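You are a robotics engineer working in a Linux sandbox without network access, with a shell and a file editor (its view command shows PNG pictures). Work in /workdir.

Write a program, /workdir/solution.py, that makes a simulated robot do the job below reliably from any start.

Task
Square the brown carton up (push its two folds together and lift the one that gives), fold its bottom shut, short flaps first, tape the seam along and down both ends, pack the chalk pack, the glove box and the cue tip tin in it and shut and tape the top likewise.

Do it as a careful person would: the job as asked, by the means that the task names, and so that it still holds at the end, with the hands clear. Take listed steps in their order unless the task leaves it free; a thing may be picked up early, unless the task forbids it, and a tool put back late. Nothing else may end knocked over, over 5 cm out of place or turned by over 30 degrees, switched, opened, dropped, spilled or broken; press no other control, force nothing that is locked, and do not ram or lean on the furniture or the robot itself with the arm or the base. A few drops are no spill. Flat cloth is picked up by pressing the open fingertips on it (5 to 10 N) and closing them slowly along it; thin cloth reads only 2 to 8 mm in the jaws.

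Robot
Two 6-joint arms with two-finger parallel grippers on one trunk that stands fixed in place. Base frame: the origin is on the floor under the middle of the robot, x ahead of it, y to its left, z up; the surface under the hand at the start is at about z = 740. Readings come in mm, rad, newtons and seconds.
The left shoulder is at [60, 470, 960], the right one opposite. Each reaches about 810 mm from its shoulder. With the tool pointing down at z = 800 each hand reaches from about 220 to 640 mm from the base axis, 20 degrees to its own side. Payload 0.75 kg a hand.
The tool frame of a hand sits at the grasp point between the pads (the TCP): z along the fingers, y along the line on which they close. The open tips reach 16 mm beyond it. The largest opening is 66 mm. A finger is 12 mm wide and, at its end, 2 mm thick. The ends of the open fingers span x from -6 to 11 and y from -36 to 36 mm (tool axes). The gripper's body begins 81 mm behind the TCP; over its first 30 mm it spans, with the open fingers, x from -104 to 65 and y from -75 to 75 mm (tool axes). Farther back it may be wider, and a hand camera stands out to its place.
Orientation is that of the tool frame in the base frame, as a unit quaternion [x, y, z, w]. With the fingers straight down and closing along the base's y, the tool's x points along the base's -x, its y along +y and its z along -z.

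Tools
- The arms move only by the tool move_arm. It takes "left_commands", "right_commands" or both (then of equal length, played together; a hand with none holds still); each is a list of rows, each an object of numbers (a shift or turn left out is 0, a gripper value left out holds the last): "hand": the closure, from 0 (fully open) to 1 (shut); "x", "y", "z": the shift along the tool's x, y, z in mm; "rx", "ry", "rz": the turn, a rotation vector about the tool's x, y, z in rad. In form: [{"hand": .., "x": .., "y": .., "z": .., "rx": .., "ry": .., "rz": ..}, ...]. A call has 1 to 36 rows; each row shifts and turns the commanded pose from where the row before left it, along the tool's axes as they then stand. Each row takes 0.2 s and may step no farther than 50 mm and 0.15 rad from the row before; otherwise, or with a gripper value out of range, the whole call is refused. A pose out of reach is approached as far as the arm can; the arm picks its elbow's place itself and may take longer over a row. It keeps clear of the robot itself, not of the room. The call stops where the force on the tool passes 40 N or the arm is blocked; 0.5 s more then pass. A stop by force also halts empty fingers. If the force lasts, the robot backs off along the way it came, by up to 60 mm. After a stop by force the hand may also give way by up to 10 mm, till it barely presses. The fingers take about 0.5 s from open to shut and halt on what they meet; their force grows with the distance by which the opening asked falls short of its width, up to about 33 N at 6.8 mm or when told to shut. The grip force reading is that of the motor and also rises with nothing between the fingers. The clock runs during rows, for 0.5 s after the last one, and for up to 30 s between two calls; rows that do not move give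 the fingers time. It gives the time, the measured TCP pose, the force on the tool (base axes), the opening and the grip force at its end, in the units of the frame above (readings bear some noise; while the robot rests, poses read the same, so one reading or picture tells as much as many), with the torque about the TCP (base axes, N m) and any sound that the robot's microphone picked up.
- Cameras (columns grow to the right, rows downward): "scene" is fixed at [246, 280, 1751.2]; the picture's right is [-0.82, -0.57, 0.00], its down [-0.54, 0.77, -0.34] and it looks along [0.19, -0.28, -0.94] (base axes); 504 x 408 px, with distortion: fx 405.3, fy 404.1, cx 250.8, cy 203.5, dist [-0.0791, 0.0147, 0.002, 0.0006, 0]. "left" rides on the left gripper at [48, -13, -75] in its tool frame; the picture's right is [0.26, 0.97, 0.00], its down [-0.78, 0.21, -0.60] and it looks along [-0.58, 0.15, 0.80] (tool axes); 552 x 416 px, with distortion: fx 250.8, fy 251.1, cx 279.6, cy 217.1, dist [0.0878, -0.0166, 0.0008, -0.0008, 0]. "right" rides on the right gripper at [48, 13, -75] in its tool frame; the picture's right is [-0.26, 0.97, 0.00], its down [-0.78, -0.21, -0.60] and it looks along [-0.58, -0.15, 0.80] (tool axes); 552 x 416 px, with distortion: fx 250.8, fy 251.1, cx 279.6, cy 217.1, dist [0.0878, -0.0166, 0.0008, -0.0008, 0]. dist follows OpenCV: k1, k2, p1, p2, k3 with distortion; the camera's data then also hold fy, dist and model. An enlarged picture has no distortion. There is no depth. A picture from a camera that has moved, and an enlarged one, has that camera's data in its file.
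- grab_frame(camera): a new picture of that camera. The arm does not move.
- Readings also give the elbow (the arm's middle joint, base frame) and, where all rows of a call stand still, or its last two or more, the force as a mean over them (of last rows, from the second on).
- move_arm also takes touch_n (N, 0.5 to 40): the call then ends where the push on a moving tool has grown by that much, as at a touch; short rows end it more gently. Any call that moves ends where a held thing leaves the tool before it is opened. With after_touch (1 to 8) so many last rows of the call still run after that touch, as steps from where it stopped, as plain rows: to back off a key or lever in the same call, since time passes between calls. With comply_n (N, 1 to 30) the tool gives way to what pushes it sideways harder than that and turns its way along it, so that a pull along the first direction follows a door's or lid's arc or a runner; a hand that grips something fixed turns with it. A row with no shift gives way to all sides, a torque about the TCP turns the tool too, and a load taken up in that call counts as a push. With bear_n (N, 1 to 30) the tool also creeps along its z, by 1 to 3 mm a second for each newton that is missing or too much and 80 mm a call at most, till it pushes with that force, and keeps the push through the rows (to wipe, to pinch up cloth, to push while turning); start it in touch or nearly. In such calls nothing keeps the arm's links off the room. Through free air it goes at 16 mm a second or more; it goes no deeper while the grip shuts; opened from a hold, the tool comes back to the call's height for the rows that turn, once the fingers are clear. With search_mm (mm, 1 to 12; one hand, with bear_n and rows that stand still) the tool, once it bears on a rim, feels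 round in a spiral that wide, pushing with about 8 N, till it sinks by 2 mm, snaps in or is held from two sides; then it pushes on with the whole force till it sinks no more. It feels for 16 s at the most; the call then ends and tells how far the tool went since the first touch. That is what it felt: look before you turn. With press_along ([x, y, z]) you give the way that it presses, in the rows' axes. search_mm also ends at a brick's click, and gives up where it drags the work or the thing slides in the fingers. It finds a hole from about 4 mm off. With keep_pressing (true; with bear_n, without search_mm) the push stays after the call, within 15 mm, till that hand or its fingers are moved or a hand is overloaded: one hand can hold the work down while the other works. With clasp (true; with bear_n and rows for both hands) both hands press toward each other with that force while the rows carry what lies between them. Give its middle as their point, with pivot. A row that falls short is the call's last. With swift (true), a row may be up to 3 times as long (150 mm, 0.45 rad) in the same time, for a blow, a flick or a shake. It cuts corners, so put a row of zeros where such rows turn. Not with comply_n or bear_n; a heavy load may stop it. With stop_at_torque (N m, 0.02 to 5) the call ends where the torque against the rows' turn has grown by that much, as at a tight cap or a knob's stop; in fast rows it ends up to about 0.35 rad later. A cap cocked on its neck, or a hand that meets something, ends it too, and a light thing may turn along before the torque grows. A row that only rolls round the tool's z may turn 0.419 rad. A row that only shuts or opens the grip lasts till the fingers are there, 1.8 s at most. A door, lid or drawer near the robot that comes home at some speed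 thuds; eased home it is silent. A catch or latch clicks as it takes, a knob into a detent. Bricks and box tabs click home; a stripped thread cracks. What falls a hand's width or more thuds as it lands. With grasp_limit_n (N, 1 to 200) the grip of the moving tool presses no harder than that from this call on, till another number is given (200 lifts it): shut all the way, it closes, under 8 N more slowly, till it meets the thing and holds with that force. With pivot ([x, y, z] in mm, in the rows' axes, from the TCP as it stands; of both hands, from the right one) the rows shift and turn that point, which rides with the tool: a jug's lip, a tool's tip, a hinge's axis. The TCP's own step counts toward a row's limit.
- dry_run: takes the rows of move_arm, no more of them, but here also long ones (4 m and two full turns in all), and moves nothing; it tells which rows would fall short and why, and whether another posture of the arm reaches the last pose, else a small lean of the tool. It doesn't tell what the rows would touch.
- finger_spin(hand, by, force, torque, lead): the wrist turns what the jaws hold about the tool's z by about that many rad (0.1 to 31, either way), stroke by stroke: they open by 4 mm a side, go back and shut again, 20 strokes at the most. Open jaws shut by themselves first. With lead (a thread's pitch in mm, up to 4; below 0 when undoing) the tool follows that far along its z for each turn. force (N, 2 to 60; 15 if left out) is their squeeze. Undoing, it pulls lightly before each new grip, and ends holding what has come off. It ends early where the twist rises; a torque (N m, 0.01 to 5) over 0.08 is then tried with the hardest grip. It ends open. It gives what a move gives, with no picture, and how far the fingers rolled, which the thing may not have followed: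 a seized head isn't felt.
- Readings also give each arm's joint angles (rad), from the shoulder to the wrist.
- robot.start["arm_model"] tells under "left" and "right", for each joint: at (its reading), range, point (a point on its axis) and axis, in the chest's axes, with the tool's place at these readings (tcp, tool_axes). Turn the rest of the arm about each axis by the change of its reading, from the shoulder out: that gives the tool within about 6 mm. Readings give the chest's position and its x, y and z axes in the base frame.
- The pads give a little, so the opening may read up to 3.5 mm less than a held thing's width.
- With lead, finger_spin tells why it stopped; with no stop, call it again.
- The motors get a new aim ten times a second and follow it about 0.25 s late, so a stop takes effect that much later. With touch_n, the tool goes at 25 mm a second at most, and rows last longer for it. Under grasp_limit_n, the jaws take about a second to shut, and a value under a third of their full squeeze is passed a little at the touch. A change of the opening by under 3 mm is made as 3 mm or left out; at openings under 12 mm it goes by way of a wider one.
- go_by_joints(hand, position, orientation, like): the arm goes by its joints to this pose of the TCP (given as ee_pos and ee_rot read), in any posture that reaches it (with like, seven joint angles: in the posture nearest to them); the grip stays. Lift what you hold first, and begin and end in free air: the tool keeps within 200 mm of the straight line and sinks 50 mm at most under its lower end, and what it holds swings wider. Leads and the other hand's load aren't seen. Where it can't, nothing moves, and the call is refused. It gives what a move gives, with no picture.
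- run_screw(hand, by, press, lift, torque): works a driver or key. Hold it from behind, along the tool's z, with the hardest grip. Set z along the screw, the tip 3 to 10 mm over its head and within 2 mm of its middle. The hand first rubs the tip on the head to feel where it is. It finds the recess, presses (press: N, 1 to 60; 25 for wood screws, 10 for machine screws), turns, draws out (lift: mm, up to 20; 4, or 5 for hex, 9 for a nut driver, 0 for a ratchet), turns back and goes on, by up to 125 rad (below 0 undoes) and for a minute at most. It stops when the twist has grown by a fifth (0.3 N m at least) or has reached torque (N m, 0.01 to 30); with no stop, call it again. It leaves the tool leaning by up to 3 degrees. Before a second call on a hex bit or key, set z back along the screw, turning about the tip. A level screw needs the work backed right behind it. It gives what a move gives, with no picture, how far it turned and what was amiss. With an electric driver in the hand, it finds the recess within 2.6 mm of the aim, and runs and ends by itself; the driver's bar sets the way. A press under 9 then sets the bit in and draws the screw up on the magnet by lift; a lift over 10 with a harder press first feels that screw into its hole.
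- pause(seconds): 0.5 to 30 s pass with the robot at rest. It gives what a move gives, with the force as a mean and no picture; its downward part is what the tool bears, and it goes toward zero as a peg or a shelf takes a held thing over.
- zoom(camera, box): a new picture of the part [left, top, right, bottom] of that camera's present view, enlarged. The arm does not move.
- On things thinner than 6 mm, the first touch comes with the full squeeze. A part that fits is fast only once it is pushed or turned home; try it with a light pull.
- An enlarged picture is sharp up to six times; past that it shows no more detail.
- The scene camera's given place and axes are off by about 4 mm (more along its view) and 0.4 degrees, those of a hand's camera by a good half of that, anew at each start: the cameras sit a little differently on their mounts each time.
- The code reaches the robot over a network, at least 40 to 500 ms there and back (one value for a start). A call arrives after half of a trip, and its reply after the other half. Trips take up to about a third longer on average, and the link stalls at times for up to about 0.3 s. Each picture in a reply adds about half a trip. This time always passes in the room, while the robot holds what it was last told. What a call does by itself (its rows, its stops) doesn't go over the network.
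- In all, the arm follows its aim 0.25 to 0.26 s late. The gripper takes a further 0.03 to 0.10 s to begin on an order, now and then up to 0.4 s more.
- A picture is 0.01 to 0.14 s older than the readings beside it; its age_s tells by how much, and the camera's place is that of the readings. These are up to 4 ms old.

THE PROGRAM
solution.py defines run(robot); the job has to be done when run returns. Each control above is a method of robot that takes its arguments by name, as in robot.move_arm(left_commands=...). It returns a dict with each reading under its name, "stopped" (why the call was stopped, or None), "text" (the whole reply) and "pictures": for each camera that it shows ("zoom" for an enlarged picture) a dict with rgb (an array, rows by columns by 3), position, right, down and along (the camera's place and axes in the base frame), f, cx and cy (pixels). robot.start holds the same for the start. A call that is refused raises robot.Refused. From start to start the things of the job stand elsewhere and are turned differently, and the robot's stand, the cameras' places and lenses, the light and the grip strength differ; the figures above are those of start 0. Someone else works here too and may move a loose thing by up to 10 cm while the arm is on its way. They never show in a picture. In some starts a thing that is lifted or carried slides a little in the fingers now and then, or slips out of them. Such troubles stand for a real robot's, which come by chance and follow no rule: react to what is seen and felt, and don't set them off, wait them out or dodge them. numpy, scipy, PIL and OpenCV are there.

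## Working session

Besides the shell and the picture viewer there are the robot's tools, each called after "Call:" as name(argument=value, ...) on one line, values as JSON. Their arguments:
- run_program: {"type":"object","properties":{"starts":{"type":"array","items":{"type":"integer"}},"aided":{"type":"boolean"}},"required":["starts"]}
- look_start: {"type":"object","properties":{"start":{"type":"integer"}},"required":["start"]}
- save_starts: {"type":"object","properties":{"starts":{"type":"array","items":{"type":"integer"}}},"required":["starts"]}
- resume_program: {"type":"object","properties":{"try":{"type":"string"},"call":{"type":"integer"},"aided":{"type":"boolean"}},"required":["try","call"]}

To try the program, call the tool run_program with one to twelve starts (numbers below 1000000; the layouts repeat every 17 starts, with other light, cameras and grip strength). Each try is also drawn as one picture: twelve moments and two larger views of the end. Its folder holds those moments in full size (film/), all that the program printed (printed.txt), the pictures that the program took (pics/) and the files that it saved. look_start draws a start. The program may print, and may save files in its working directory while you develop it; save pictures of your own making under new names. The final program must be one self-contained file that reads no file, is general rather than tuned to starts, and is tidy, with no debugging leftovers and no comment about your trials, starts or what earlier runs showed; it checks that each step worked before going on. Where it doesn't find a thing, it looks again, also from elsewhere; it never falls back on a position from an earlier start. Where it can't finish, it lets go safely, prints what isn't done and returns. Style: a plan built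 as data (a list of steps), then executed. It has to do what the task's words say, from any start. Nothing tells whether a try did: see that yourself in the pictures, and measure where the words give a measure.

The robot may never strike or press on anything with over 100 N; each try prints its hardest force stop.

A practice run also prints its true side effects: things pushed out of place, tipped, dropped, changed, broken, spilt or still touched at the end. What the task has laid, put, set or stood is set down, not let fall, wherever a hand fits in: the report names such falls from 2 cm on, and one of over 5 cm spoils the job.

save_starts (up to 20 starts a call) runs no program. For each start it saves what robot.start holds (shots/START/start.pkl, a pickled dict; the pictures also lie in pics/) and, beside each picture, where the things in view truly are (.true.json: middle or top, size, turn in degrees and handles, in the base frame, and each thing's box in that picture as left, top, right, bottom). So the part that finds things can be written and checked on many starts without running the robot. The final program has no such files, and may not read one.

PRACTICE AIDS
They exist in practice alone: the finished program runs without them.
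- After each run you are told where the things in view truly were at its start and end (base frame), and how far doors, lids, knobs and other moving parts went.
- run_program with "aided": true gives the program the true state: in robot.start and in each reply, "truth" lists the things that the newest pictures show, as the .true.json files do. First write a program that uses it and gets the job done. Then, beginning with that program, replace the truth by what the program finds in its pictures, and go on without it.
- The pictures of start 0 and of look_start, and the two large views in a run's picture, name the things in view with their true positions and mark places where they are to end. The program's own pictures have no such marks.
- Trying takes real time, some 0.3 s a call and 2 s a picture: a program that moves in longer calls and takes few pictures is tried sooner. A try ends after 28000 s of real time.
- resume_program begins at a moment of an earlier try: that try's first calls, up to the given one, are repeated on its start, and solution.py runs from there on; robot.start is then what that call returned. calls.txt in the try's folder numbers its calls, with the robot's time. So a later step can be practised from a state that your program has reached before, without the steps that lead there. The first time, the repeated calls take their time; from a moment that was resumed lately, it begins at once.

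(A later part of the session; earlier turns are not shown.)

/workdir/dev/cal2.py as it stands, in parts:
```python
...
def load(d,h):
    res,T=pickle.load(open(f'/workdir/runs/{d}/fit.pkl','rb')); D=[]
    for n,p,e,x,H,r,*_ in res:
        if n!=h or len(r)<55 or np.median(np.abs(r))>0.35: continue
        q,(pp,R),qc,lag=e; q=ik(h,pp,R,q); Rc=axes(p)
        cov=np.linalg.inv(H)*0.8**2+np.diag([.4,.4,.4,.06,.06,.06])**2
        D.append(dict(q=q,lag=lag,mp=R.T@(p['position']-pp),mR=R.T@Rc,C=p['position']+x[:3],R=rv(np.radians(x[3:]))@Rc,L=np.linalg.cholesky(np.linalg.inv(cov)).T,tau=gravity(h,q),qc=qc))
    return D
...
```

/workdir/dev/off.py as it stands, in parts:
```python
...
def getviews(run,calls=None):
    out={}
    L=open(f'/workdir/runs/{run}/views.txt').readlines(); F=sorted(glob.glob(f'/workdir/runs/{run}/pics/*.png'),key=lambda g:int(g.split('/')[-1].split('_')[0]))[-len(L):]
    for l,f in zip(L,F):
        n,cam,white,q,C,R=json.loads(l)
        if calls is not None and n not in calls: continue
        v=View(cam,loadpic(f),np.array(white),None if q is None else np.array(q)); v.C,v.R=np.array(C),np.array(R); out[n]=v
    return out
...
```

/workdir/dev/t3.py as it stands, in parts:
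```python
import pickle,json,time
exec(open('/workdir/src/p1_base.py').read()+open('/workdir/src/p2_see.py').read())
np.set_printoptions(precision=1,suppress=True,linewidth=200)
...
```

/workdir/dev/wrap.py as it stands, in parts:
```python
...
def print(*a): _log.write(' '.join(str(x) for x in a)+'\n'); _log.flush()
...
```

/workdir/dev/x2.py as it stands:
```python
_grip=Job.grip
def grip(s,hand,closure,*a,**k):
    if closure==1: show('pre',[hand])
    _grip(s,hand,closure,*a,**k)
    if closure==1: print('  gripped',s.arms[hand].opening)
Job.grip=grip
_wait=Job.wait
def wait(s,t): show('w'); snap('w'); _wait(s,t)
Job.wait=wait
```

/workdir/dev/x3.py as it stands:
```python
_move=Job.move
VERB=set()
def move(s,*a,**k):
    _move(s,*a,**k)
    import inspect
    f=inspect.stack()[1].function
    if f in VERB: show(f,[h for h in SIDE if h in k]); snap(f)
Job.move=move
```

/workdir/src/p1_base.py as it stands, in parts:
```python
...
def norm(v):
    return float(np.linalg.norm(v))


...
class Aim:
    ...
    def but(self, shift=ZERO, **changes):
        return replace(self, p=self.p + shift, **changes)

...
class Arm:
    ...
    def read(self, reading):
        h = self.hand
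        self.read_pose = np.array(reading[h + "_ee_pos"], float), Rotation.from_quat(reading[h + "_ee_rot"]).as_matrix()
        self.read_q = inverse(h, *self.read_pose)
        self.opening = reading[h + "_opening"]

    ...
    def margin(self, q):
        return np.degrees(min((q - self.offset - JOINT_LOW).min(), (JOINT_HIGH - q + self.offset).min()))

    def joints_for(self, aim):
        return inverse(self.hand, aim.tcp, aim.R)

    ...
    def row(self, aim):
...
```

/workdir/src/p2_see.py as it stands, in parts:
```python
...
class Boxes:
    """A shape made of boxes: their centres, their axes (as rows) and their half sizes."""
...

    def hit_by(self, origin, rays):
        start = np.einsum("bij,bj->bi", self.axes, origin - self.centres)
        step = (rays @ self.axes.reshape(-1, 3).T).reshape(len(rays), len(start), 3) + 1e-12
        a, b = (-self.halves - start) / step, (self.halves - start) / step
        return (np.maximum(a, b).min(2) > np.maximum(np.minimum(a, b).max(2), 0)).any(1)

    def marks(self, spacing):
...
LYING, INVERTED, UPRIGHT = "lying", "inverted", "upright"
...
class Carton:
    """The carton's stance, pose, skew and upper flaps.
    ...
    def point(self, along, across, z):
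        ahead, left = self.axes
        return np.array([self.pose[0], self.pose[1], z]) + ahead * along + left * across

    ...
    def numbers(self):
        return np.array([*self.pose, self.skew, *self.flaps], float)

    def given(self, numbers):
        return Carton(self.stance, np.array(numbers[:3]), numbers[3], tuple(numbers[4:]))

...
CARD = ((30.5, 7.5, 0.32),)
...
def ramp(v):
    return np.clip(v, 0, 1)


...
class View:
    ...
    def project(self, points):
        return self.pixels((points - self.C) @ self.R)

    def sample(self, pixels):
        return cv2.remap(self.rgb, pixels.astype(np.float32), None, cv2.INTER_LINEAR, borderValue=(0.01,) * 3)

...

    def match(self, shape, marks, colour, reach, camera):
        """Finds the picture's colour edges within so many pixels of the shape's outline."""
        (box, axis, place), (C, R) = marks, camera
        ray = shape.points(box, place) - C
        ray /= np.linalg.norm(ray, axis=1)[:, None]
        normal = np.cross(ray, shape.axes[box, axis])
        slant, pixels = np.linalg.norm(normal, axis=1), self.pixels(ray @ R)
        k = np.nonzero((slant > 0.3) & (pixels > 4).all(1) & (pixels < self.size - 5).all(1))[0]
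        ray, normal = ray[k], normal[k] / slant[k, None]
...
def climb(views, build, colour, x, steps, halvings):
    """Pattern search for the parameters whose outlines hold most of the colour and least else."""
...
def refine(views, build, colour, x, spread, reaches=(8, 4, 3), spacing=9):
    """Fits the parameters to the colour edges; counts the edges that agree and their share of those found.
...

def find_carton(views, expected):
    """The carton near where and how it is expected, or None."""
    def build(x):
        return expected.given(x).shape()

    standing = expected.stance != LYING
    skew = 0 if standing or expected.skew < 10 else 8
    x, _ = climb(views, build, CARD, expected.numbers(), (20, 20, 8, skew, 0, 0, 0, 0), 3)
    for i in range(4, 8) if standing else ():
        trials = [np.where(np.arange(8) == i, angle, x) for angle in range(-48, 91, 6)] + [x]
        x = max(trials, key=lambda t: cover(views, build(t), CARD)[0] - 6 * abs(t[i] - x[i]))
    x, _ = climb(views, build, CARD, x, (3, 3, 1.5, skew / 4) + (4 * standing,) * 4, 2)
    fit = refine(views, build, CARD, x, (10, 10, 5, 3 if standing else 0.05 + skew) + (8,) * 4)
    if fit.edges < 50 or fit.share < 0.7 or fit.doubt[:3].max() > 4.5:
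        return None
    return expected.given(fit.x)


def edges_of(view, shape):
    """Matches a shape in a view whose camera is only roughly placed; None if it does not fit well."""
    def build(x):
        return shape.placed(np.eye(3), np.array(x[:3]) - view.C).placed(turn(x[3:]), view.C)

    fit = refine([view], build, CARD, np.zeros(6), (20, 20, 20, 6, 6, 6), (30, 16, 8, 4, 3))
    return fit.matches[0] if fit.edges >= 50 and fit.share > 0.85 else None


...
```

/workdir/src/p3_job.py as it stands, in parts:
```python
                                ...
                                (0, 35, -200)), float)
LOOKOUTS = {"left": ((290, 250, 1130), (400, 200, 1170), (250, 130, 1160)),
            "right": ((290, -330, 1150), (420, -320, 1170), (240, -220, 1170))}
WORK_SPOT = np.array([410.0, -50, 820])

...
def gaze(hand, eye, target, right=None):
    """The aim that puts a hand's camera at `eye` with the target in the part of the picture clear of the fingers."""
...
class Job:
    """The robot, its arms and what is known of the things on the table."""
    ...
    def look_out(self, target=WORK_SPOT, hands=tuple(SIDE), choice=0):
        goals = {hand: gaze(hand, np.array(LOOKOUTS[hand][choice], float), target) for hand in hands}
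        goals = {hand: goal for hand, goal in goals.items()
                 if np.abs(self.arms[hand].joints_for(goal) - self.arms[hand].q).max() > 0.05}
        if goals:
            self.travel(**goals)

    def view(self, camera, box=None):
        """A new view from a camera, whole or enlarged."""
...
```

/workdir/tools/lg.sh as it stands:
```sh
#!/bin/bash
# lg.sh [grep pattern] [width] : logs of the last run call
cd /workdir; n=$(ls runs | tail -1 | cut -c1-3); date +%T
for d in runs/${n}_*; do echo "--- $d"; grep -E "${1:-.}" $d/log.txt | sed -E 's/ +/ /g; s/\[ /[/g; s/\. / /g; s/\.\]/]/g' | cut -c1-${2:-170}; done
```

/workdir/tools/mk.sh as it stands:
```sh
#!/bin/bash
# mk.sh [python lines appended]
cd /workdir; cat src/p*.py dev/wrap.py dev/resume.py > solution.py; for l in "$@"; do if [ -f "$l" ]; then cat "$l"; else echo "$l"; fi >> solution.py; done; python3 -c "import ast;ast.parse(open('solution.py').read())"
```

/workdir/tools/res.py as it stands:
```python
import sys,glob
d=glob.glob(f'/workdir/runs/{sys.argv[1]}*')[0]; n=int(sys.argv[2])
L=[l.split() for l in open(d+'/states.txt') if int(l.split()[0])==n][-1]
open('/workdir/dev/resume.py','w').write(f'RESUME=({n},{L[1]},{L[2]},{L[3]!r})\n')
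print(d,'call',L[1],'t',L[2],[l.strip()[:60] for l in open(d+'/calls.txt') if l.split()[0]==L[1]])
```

View /tmp/m1.png

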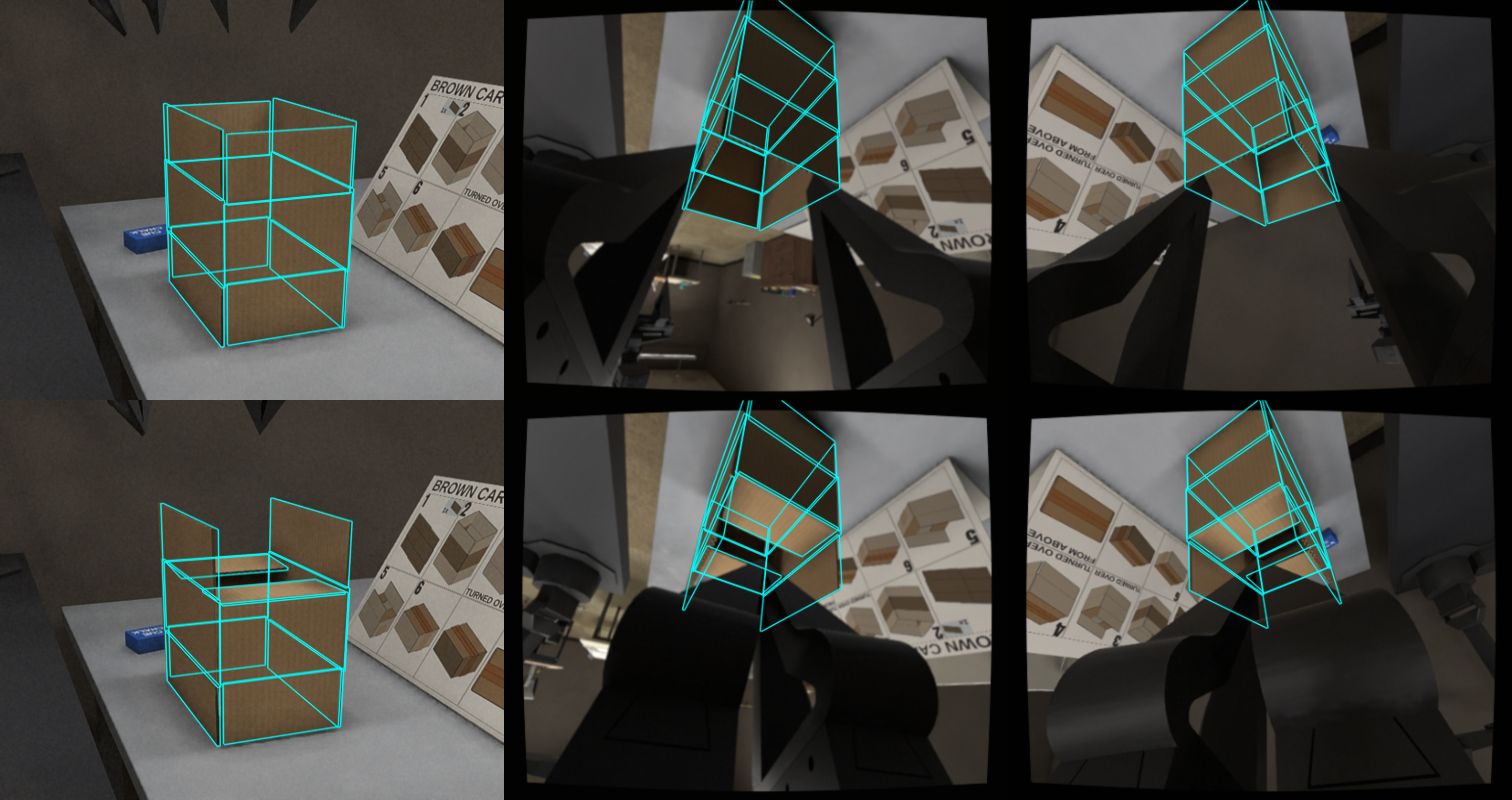

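```bash
cd /workdir; python3 - <<'EOF'
s=open('src/p2_see.py').read()
s=s.replace('''    def hit_by(self, origin, rays):
        start = np.einsum("bij,bj->bi", self.axes, origin - self.centres)
        step = (rays @ self.axes.reshape(-1, 3).T).reshape(len(rays), len(start), 3) + 1e-12
        a, b = (-self.halves - start) / step, (self.halves - start) / step
        return (np.maximum(a, b).min(2) > np.maximum(np.minimum(a, b).max(2), 0)).any(1)
''','''    def without(self, box):
        return Boxes(*(np.delete(v, box, 0) for v in (self.centres, self.axes, self.halves)))

    def hit_by(self, origin, rays, reach=np.inf):
        start = np.einsum("bij,bj->bi", self.axes, origin - self.centres)
        step = (rays @ self.axes.reshape(-1, 3).T).reshape(len(rays), len(start), 3) + 1e-12
        a, b = (-self.halves - start) / step, (self.halves - start) / step
        return (np.minimum(np.maximum(a, b).min(2), reach) > np.maximum(np.minimum(a, b).max(2), 0)).any(1)
''')
s=s.replace('''    def match(self, shape, marks''','''    def contrast(self, points, directions):
        """How plainly, from 0 to 1, the picture shows an edge of the given direction at each point."""
        pixels = self.project(points)
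        along = self.project(points + directions) - pixels
        along /= np.linalg.norm(along, axis=1)[:, None] + 1e-9
        across = along[:, ::-1] * [-1, 1]
        rows = [np.log(0.06 + self.sample(pixels[:, None] + along[:, None] * s + across[:, None] * np.arange(-3, 4)[:, None]))
                for s in (-3, 0, 3)]
        steps = np.array([row[:, 2:] - row[:, :-2] for row in rows])
        steady = np.linalg.norm(steps.mean(0), axis=2) - 1.5 * np.linalg.norm(steps.std(0), axis=2)
        return ramp(steady.max(1) / 0.1)

    def match(self, shape, marks''')
a=s.index('def find_carton'); b=s.index('def edges_of')
s=s[:a]+'''FLAP_ANGLES = np.arange(-60, 121, 3)
FLAP_RIM = np.array([(a, 1, 0) for a in np.linspace(-0.85, 0.85, 10)]
                    + [(a, b, 0) for a in (-1, 1) for b in np.linspace(-0.4, 0.8, 6)])


def flap_evidence(views, carton, i):
    """For each angle, how well the views show the free edges of an upper flap standing so."""
    box, points, directions = 3 * i + 2, [], []
    for angle in FLAP_ANGLES:
        shape = replace(carton, flaps=(angle,) * 4).shape()
        axes = shape.axes[box][[0, 2, 1]]
        points.append(shape.centres[box] + FLAP_RIM * shape.halves[box][[0, 2, 1]] @ axes)
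        directions.append(axes[(FLAP_RIM[:, 1] < 1).astype(int)])
    points, directions, rest = np.vstack(points), np.vstack(directions), carton.shape().without(box)
    votes = sum((view.contrast(points, directions) - 0.3) * ~rest.hit_by(view.C, points - view.C, 0.995) for view in views)
    return votes.reshape(len(FLAP_ANGLES), -1).sum(1)


def with_flaps_seen(views, carton):
    """The carton with each upper flap at the angle that the views support best."""
    for i in (0, 2, 1, 3) * 2:
        merit = flap_evidence(views, carton, i) - np.minimum(np.abs(FLAP_ANGLES - carton.flaps[i]) / 12, 3)
        carton = replace(carton, flaps=carton.flaps[:i] + (FLAP_ANGLES[merit.argmax()],) + carton.flaps[i + 1:])
    return carton


def find_carton(views, expected):
    """The carton near where and how it is expected, or None."""
    def build(x):
        return expected.given(x).shape()

    standing = expected.stance != LYING
    skew = 0 if standing or expected.skew < 10 else 8
    x, _ = climb(views, build, CARD, expected.numbers(), (20, 20, 8, skew, 0, 0, 0, 0), 5)
    spread = (10, 10, 5, 3 if standing else 0.05 + skew) + (4,) * 4
    fit = refine(views, build, CARD, x, spread)
    if standing:
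        x = with_flaps_seen(views, expected.given(np.r_[fit.x[:4], x[4:]])).numbers()
        fit = refine(views, build, CARD, x, spread[:4] + (1.5,) * 4)
    if fit.edges < 50 or fit.share < 0.7 or fit.doubt[:3].max() > 4.5:
        return None
    return expected.given(fit.x)


'''+s[b:]
open('src/p2_see.py','w').write(s)
EOF
cat > dev/t11.py <<'EOF'
exec(open('dev/off.py').read())
V=getviews('036_start14')
for calls,fl in (([158,159,160],(0,0,0,0)),([158,159,160],(0,88,0,88)),([162,163,164],(0,0,0,0)),([172,173,174],(0,88,0,88)),([172,173,174],(0,0,0,0)),([172,173,174],(50,88,50,88))):
    vs=[V[n] for n in calls]; t=time.time(); c=find_carton(vs,Carton(INVERTED,np.array([410,-30,90.]),90,fl)); print(calls,fl,c and c.numbers(),round(time.time()-t,1))
    if c and fl==(0,0,0,0):
      for i in range(4):
        e=flap_evidence(vs,c,i); k=[j for j in np.argsort(-e) if e[j]>=e[max(j-3,0):j+4].max()][:4]; print('   ',i,[(int(FLAP_ANGLES[j]),round(e[j])) for j in k])
EOF
python3 dev/t11.py
```

```text
[158, 159, 160] (0, 0, 0, 0) [408.06 -30.29  91.19  91.72   0.06  -0.06   0.     0.25] 0.6
    0 [(-3, 35), (90, 5), (-36, 1), (120, 1)]
    1 [(0, 34), (3, 34), (-24, 20), (78, 9)]
    2 [(0, 35), (90, 3), (120, -1), (54, -5)]
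    3 [(0, 35), (-39, 11), (105, 5), (120, 0)]
[158, 159, 160] (0, 88, 0, 88) [408.07 -30.28  91.19  91.72   0.05   3.     0.     0.24] 0.5
[162, 163, 164] (0, 0, 0, 0) [407.61 -27.9   91.44  92.12  -1.44  -0.04   0.     0.  ] 0.5
    0 [(-3, 7), (-36, 0), (120, -1), (-57, -3)]
    1 [(-3, 3), (-24, -3), (102, -3), (-54, -6)]
    2 [(0, -2), (120, -4), (81, -8), (54, -9)]
    3 [(105, -1), (-6, -2), (57, -9), (-60, -11)]
[172, 173, 174] (0, 88, 0, 88) [401.89 -29.23  90.93  90.73   2.67  93.01  -3.35  93.01] 0.6
[172, 173, 174] (0, 0, 0, 0) [400.89 -28.49  91.11  90.9    0.19  90.01  -3.1   90.01] 0.3
    0 [(0, 23), (93, 12), (-39, 3), (114, 2)]
    1 [(93, 20), (9, 13), (-39, 10), (-60, 3)]
    2 [(-3, 29), (93, 12), (-57, 7), (54, -9)]
    3 [(93, 23), (-6, 17), (18, 14), (105, 13)]
[172, 173, 174] (50, 88, 50, 88) [401.88 -29.22  90.92  90.76   2.67  90.01  -3.33  93.01] 0.3
```

```bash
cd /workdir; cat > dev/t12.py <<'EOF'
exec(open('dev/off.py').read())
st=pickle.load(open('shots/0/start.pkl','rb'))
class R: start=st
job=Job(R); A=job.arms
for h,eyes in (('left',[(290,250,1130),(260,230,1240),(240,200,1260),(400,240,1260),(220,110,1260),(300,300,1220)]),('right',[(290,-330,1150),(260,-320,1240),(240,-280,1260),(420,-330,1260),(220,-180,1260)])):
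  for e in eyes:
    o=[]
    for tg in ((410,-30,877),(395,-95,877),(400,-20,800),(350,-150,745),(480,-60,815)):
        a=gaze(h,np.array(e,float),np.array(tg,float)); q=A[h].joints_for(a); o.append(round(A[h].margin(q)))
    print(h,e,o,np.degrees(q).round())
EOF
python3 dev/t12.py
```

```text
left (290, 250, 1130) [57, 56, 54, 54, 56] [-42. -11. 101. -11.  62.  31.]
left (260, 230, 1240) [34, 37, 27, 30, 35] [-50.  -5.  73.  -1.  91.  17.]
left (240, 200, 1260) [26, 31, 20, 24, 28] [-57.   1.  62.   4.  98.   9.]
left (400, 240, 1260) [-11, -11, -11, -11, -11] [-32.  34.  11. -20. 125.  28.]
left (220, 110, 1260) [-1, 9, -11, 0, 5] [-68.  25.  27.  15. 117.   2.]
left (300, 300, 1220) [37, 38, 31, 31, 40] [-32. -10.  83. -15.  86.  37.]
right (290, -330, 1150) [52, 48, 47, 34, 53] [ 28. -17. 104.  14.  73. -37.]
right (260, -320, 1240) [33, 29, 29, 17, 33] [ 36. -15.  84.   6.  93. -24.]
right (240, -280, 1260) [29, 23, 24, 11, 27] [ 47. -11.  76.  -2.  99. -12.]
right (420, -330, 1260) [-11, -13, -11, -21, -6] [ 19.  31.  16.  23. 130. -31.]
right (220, -180, 1260) [19, 11, 15, -1, 16] [ 63.   7.  55. -14. 110.   3.]
```

```bash
cd /workdir; python3 - <<'EOF'
s=open('src/p3_job.py').read()
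a=s.index('LOOKOUTS ='); b=s.index('WORK_SPOT')
s=s[:a]+'''LOOKOUTS = {"left": ((265, 235), (345, 300), (225, 170)), "right": ((265, -325), (345, -380), (225, -235))}
'''+s[b:]
s=s.replace('''        goals = {hand: gaze(hand, np.array(LOOKOUTS[hand][choice], float), target) for hand in hands}
        goals = {hand: goal for hand, goal in goals.items()
                 if np.abs(self.arms[hand].joints_for(goal) - self.arms[hand].q).max() > 0.05}
''','''        height = min(target[2] + 390, 1240)
        goals = {hand: gaze(hand, np.array([*LOOKOUTS[hand][choice], height]), target).but(grip=0) for hand in hands}
        goals = {hand: goal for hand, goal in goals.items()
                 if np.abs(self.arms[hand].joints_for(goal) - self.arms[hand].q).max() > 0.05}
''')
open('src/p3_job.py','w').write(s)
EOF
python3 tools/res.py 036_start14 4; tools/mk.sh dev/x2.py dev/x3.py "VERB={'swing','fold_long_flaps'}"
```

```text
/workdir/runs/036_start14 call 160 t 235.0 ['160 235.3 s grab_frame']
```

Call:
resume_program(try="036_start14", call=160, aided=true)

```text
start 14: the program ran to its end; ended at 311 s after 46 calls; force stops 0; side effects: none; picture: runs/037_start14/film.png
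truly, at the start (base frame, mm): brown carton middle [351.0, -79.0, 742.0], turned -67.0 degrees; chalk pack middle [354.0, 232.0, 753.0], turned -168.0 degrees; brown carton inside top [310.0, -96.0, 818.0], turned -67.0 degrees; glove box middle [481.0, 130.0, 756.0], turned 114.0 degrees; cue tip tin middle [527.0, -5.0, 752.0], turned 6.0 degrees; brown carton front bottom flap middle [269.0, -113.0, 742.0], turned to 0.0 degrees (shut 90.0, open 0.0); brown carton left bottom flap middle [260.0, -79.0, 748.0], turned to 0.0 degrees (shut 90.0, open 0.0); brown carton left wall middle [338.0, -47.0, 748.0], turned to 2.0 degrees (shut 90.0, open 0.0); brown carton back wall middle [409.0, -218.0, 751.0], turned to 178.0 degrees (shut 90.0, open 0.0); brown carton back bottom flap middle [327.0, -252.0, 751.0], turned to 0.0 degrees (shut 90.0, open 0.0); brown carton left top flap middle [416.0, -14.0, 748.0], turned to 0.0 degrees (shut 90.0, open 0.0); brown carton front top flap middle [434.0, -45.0, 742.0], turned to 0.0 degrees (shut 90.0, open 0.0); brown carton right bottom flap middle [344.0, -283.0, 744.0], turned to -0.0 degrees (shut 90.0, open 0.0); brown carton right wall middle [423.0, -250.0, 744.0], turned to 2.0 degrees (shut 90.0, open 0.0); brown carton back top flap middle [491.0, -184.0, 751.0], turned to 0.0 degrees (shut 90.0, open 0.0); brown carton right top flap middle [501.0, -218.0, 744.0], turned to -0.0 degrees (shut 90.0, open 0.0)
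truly, at the end (base frame, mm): brown carton middle [419.0, -175.0, 866.0], turned 20.0 degrees; chalk pack middle [354.0, 232.0, 753.0], turned -168.0 degrees; glove box middle [494.0, 218.0, 756.0], turned 120.0 degrees; cue tip tin middle [524.0, 337.0, 752.0], turned -9.0 degrees; brown carton front bottom flap middle [409.0, -147.0, 940.0], turned to 52.8 degrees (shut 90.0, open 0.0); brown carton left bottom flap middle [327.0, -128.0, 914.0], turned to 89.0 degrees (shut 90.0, open 0.0); brown carton back bottom flap middle [384.0, -57.0, 940.0], turned to 52.8 degrees (shut 90.0, open 0.0); brown carton left wall middle [291.0, -139.0, 866.0], turned to 87.7 degrees (shut 90.0, open 0.0); brown carton right bottom flap middle [465.0, -76.0, 914.0], turned to 89.3 degrees (shut 90.0, open 0.0); brown carton back wall middle [373.0, -29.0, 866.0], turned to 92.3 degrees (shut 90.0, open 0.0); brown carton left top flap middle [291.0, -139.0, 782.0], turned to -0.0 degrees (shut 90.0, open 0.0); brown carton right wall middle [502.0, -64.0, 866.0], turned to 87.7 degrees (shut 90.0, open 0.0); brown carton front top flap middle [419.0, -175.0, 778.0], turned to 0.5 degrees (shut 90.0, open 0.0)
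truly, parts that move: brown carton front bottom flap turns from 90 (shut) to 0 (open) degrees: 0 at the start, -2.5 to 90.3 on the way, 52.8 at the end; brown carton left bottom flap turns from 90 (shut) to 0 (open) degrees: 0 at the start, 0 to 149.6 on the way, 89 at the end; brown carton left wall turns from 90 (shut) to 0 (open) degrees: 2 at the start, 2 to 135 on the way, 87.7 at the end; brown carton back wall turns from 90 (shut) to 0 (open) degrees: 178 at the start, 45 to 178 on the way, 92.3 at the end; brown carton back bottom flap turns from 90 (shut) to 0 (open) degrees: 0 at the start, -1 to 90.3 on the way, 52.8 at the end; brown carton left top flap turns from 90 (shut) to 0 (open) degrees: 0 at the start, 0 to 0 on the way, -0 at the end; brown carton front top flap turns from 90 (shut) to 0 (open) degrees: 0 at the start, 0 to 3.6 on the way, 0.5 at the end; brown carton right bottom flap turns from 90 (shut) to 0 (open) degrees: -0 at the start, -0 to 149.8 on the way, 89.3 at the end
```

```bash
cd /workdir; tools/lg.sh . 200
```

```text
14:46:31
--- runs/037_start14
== 4 fold the bottom's short flaps t=235 #161
 carton #165 [409.7 -28.6 91.2 91.5 -0.8 -0 0 0 ] n131 s0.93 d0.6 err [-2.1 -0.9 0.2] bB=-1 lB=1 bW=92 lW=88 rW=88
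 w t=245 l aim[409.2 60.7 872.7] err[4.7 -1.8 5.7] re0.9 F[7.1 -15.6 5.6] op0.0
 w t=245 r aim[413.1 -121.6 872.7] err[4.7 2.1 8.3] re1.0 F[6.8 13.7 7.4] op0.0
 w t=245 #167 [404.7 -23.7 91 ] tilt 90 bB=-1 fB=-2 lB=150 rB=150 bt=-1 ft=3 bW=94 lW=86 rW=86
 carton #173 [402.2 -26.5 90.5 92 1.2 93 -3.3 96 ] n349 s0.94 d1.3 err [-2.5 -2.8 -0.5] bB=-1 fB=-1 lB=95 rB=96 bW=93 lW=87 rW=87
== 5 turn the seam to the tape gun's hand t=258 #173
 carton #176 [402.2 -26.4 90.5 92 1.2 93 -3.4 96 ] n348 s0.95 d1.4 err [-2.5 -2.7 -0.5] bB=-1 fB=-1 lB=95 rB=96 bW=93 lW=87 rW=87
 carton #180 [402.8 -24.9 90.5 93.3 2.5 90.1 -3.1 93 ] n226 s0.89 d0.9 err [-1.9 -1.3 -0.5] bB=-1 fB=-1 lB=95 rB=96 ft=2 bW=93 lW=87 rW=87
 swing t=268 r aim[322.1 -27.1 973.9] err[2 0.1 -4.2] re0.3 F[4.4 6.6 1.3] op46.4
 swing t=268 #182 [404.7 -23.7 91 ] tilt 90 bB=-1 fB=-1 lB=95 rB=96 ft=2 bW=93 lW=87 rW=87
 pre t=268 r aim[322.1 -27.1 973.9] err[2 0.1 -4.2] re0.3 F[4.4 6.6 1.3] op46.4
 gripped 2.5
 swing t=275 r aim[422.4 -170.3 975.9] err[-0 -1.7 -0.9] re0.5 F[-6.4 -4.4 -3.1] op2.5
 swing t=275 #185 [392.7 -101.9 20 ] tilt 89 bB=-1 fB=-2 lB=89 rB=89 bW=93 lW=87 rW=87
 swing t=277 r aim[423.5 -173.4 1028.8] err[0.8 -0.5 -2.5] re0.8 F[-0.6 1.2 -2.6] op46.1
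 swing t=277 #188 [391.7 -100.9 20 ] tilt 90 fB=-1 lB=89 rB=89 ft=1 bW=93 lW=87 rW=87
 carton #192 [392.9 -101.2 199.9 92.6 -1.7 89.6 0.7 90 ] n348 s0.96 d1.1 err [1.2 -0.3 -0.1] fB=-1 lB=89 rB=89 ft=1 bW=93 lW=87 rW=87
== 6 fold the bottom's long flaps t=280 #192
 carton #196 [392.1 -99.6 19.8 92.3 -1.4 90 -0.5 90 ] n140 s1.00 d0.6 err [0.3 1.2 -0.2] fB=-1 lB=89 rB=89 ft=1 bW=93 lW=87 rW=87
 fold_long_flaps t=293 l aim[385.6 -80.8 916.8] err[1.4 -0.3 -0.7] re0.4 F[-3.5 5.9 6.5] op33.1
 fold_long_flaps t=293 r aim[400.3 -121.6 916.8] err[3.2 -3.3 -1.3] re0.6 F[1.6 -0.8 7.5] op33.1
 fold_long_flaps t=293 #198 [392.7 -103.9 20 ] tilt 90 bB=90 fB=90 lB=90 rB=90 bW=93 lW=87 rW=87
 w t=293 l aim[385.6 -80.8 916.8] err[1.4 -0.3 -0.7] re0.4 F[-3.5 5.9 6.5] op33.1
 w t=293 r aim[400.3 -121.6 916.8] err[3.2 -3.3 -1.3] re0.6 F[1.6 -0.8 7.5] op33.1
 w t=293 #199 [392.7 -103.9 20 ] tilt 90 bB=90 fB=90 lB=90 rB=90 bW=93 lW=87 rW=87
 fold_long_flaps t=304 l aim[371.6 -42.1 1009.3] err[0.7 -1.3 -3.1] re0.4 F[4.1 -6.7 -0.3] op33.1
 fold_long_flaps t=304 r aim[414.3 -160.3 1009.3] err[1.9 -1.9 -2.6] re0.7 F[-0.5 0.2 -3.7] op33.1
 fold_long_flaps t=304 #202 [392.7 -102.9 20 ] tilt 90 bB=53 fB=53 lB=89 rB=89 bW=92 lW=88 rW=88
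 carton #206 [393.7 -102.1 19.5 92.3 51.9 81.3 51.9 96 ] n289 s0.98 d1.2 err [0.9 0.8 -0.5] bB=53 fB=53 lB=89 rB=89 bW=92 lW=88 rW=88
== end t=310 #206
```

```bash
cd /workdir; for f in e15 e16 e17 e18 e20; do echo "## $f"; cut -c1-230 dev/$f.py; done; ls runs | tr '\n' ' '
```

```text
## e15
def run(robot):
    b=Bot(robot); carton(b)
    short_flaps(b,*stand(b),913)
    yaw(b,np.array([410,-30,866.])); b.go(right=b.aim['right'].but([0,-80,0]))
    long_flaps(b,*stand(b),917)
    o,l=stand(b); o[2]=920.5; w=np.cross(Z,l)
    b.go(right=b.aim['right'].but([0,-150,0]),left=b.aim['left'].but([0,60,0]))
    pick_gun(b)
    hold=lambda z,F:W(o-l*55+Z*z,framex(l*sin(30)-Z*cos(30),l*1.),-Z*F,0.25,(-5,0,16))
    b.goq(left=hold(75,0),right=(gun_pose(o+l*150-w*60+Z*40,l,0),np.array([0.3,0.5,1.5,1.6,1.2,1.2]))); gun(b,'vertical')
    b.go(left=[hold(30,0),hold(0,8),hold(0,15)],step=10); carton(b,'held'); b.show(''); b.zoom_at(o,250)
## e16
def run(robot):
    b=Bot(robot); carton(b)
    o,l=stand(b); o[2]=920.5; w=np.cross(Z,l); gun_tool(b)
    hold=lambda z,F:W(o-l*20+Z*z,framex(l*sin(30)-Z*cos(30),l*1.),-Z*F,0,(-5,0,16))
    b.goq(left=hold(75,0),right=(gp(b,o+l*145+Z*25,l,18),np.array([0.3,0.5,1.5,1.6,1.2,1.2]))); gun_tool(b)
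    b.go(left=[hold(45,0),hold(20,10),hold(0,18)],step=8); carton(b,'held'); b.show(''); b.zoom_at(o,250)
    o,l=stand(b); o[2]=920.5
    P=lambda s,z:o+l*s+Z*z
    b.go(right=[gp(b,P(145,-50),l,8),gp(b,P(125.5,-50),l,8),gp(b,P(125.5,-50),l,8,-l*5)],step=[20,6,6]); carton(b,'wall'); b.show(''); gun_tool(b); b.zoom_at(P(100,0),150)
    b.go(right=gp(b,P(125.5,0),l,8,-l*5),step=6); carton(b,'corner'); b.show(''); gun_tool(b); b.zoom_at(P(100,0),150)
    b.go(right=[gp(b,P(113.5+12*cos(a),12*sin(a)),l,8,-(l*cos(a)+Z*sin(a))*(5+a/18)) for a in (30,60,90)]+[gp(b,P(60,12),l,8,-Z*10)],step=6); carton(b,'top'); b.show(''); gun_tool(b); b.zoom_at(P(100,0),150); names(b)
## e17
def run(robot):
    b=Bot(robot); carton(b)
    o,l=stand(b); o[2]=920.5; w=np.cross(Z,l)
    P=lambda s,z,y=0:o+l*s+Z*z+w*y
    def st(t,c=None):
        carton(b,t); b.show('',['right']); gun_tool(b)
        if c is not None: b.zoom_at(c,170)
    b.go(right=[gp(b,P(123,12),l,8,-l*2+Z*2),gp(b,P(113,18),l,8,-l*3+Z),gp(b,P(100,15),l,8,-l*4-Z*2)],step=6); st('over',P(80,0))
    b.go(right=[gp(b,P(90,12),l,8,-l*3-Z*10),gp(b,P(60,12),l,8,-l*3-Z*12)],step=6); st('top',P(60,0))
    side=lambda z,F,y=52:W(P(10,z,y),framex(-w*sin(45)-Z*cos(45),-w),F,1,(-5,0,16))
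    a=b.aim['left']
    b.go(left=[a.but(F=(0,0,0)),a.but(Z*50,F=(0,0,0)),a.but(Z*70+w*130-l*40,F=(0,0,0))],step=[10,15,25]); st('left off',P(0,0))
    b.goq(left=(side(60,(0,0,0),150),np.radians([-36,22,85,-46,54,-102]))); b.go(left=[side(10,(0,0,0)),side(0,-Z*12-w)],step=[20,5]); b.show('side',['left'])
    b.go(right=[gp(b,P(-20,12),l,15,-l*3-Z*10),gp(b,P(-105,12),l,30,-l*3-Z*8)],step=8); st('near',P(-40,0))
    b.go(right=[gp(b,P(-113.5,12),l,55,-l*3-Z*4)]+[gp(b,P(-113.5-12*sin(a),12*cos(a)),l,58,(l*sin(a)-Z*cos(a))*4-3*(l*cos(a)+Z*sin(a))) for a in (30,60,90)],step=6); st('round',P(-110,-20))
    b.go(right=gp(b,P(-125.5,-50),l,58,l*4-Z*3),step=6); st('down',P(-110,-20))
## e18
def run(robot):
    b=Bot(robot); carton(b)
    o,l=stand(b); o[2]=920.5; w=np.cross(Z,l)
    P=lambda s,z,y=0:o+l*s+Z*z+w*y
    def st(t,c=None):
        b.show(t,['right']); gun_tool(b)
        if c is not None: b.zoom_at(c,130)
    b.go(right=[gp(b,P(0,12),l,15,-Z*4),gp(b,P(-47,12),l,35,-Z*3)],step=10)
    b.goq(right=gp(b,P(-47,12),l,53,-Z*3)); st('crossed',P(-60,0))
    b.go(right=[gp(b,P(-110,12),l,62,-Z*2)],step=8); st('end',P(-110,0))
    b.go(right=[gp(b,P(-113.5-12*sin(a),12*cos(a)),l,62,(l*sin(a)-Z*cos(a))*2) for a in (30,60,90)],step=5); st('round',P(-110,-20))
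    b.go(right=gp(b,P(-125.5,-50),l,62,l*3),step=6); st('down',P(-110,-20))
    def blade(lean,F):
        a=gp(b,P(-113.5,-30),l,lean,F); a.at=a.at+b.mem['G']@[-11.5,27,0]; return a
    b.go(right=gp(b,P(-125.5,-50),l,45,l*3),step=6); st('45',P(-110,-20))
    b.go(right=blade(30,l*4),step=6); st('30',P(-110,-20))
    b.go(right=blade(30,l*0).but(-l*15),step=6); st('away',P(-110,-20))
    b.go(right=blade(40,l*0).but(-l*50+Z*10),step=10); st('away2',P(-110,-20)); carton(b)
## e20
CAM={h:(np.array([47.5,-12.7*s,-75]),np.array([[.256*s,.967,0],[-.776,.206*s,-.597],[-.577,.153*s,.802]]).T) for h,s in SIDE.items()}
def safe(h,q):
    p,R,_=fk(h,q)
    pts=p+np.array([[0,36,16],[0,-36,16],[-104,0,-85],[-104,0,-130],[65,0,-81],[0,75,-85],[0,-75,-85],[0,0,-200]])@R.T
    return margin(q)>6 and pts[:,2].min()>800 and (pts[:,0]-np.maximum(0,pts[:,2]-740)*0.25).max()<615 and ((pts[:,0]>220)|(pts[:,2]>890)).all() and (pts[:,1]*SIDE[h]).min()>-190
def views(h,o,n,q0,rng):
    Q=[]
    while len(Q)<n:
        el=rng.uniform(35,90); az=rng.uniform(0,360); d=np.array([cos(el)*cos(az),cos(el)*sin(az),sin(el)])
        C=o+d*rng.uniform(250,400); Rc=framex(-d,unit(rng.normal(size=3)))@rot(X,-rng.uniform(8,22))
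        R=Rc@CAM[h][1].T; p=C-R@CAM[h][0]; q=iks(h,p,R)[0]
        if safe(h,q) and np.linalg.norm(fk(h,q)[0]-p)<1 and abs(q[3])<2.4 and q[4]>0.25: Q.append(q)
    out=[]; q=q0
    while Q:
        Q.sort(key=lambda v:np.abs((v-q)*[2,2,2,1,1,.6]).max()); v=Q.pop(0)
        if all(safe(h,q+(v-q)*t) for t in np.linspace(0.1,1,10)): out.append(v); q=v
    return out
def run(robot):
    b=Bot(robot); b.pic('scene'); o,ex,ey=cframe(b); o=o-75*ey; rng=np.random.default_rng(int(o[0]*10)); out=[]
    park={h:W([300,480*s,1020],DOWN,g=0) for h,s in SIDE.items()}
    for h in SIDE:
        b.goq(**{k:(park[k],np.radians([0,0,90,0,90,0])) for k in SIDE}); out.append(('scene',b.pic('scene'),None,None))
        for q in views(h,o,36,b.q[h],rng):
            b.goq(**{h:(W(*fk(h,q)[:2]),q)}); p=b.pic(h); out.append((h,p,b.joints(h),b.pose(h),np.array(b.q[h]),np.array(b.lag[h])))
    pickle.dump((out,b.truth),open('cal.pkl','wb')); print(len(out))
002_start16 003_start15 004_start8 005_start8 006_start8 007_start8 008_start8 009_start8 010_start15 011_start8 012_start8 013_start8 014_start8 015_start8 016_start8 017_start8 018_start8 019_start8 020_start8 021_start8 022_start8 023_start8 024_start8 025_start8 026_start8 027_start8 028_start8 029_start8 030_start8 031_start0 031_start12 031_start5 032_start12 032_start14 032_start2 032_start7 033_start14 033_start15 033_start7 034_start14 035_start14 036_start14 037_start14 
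```

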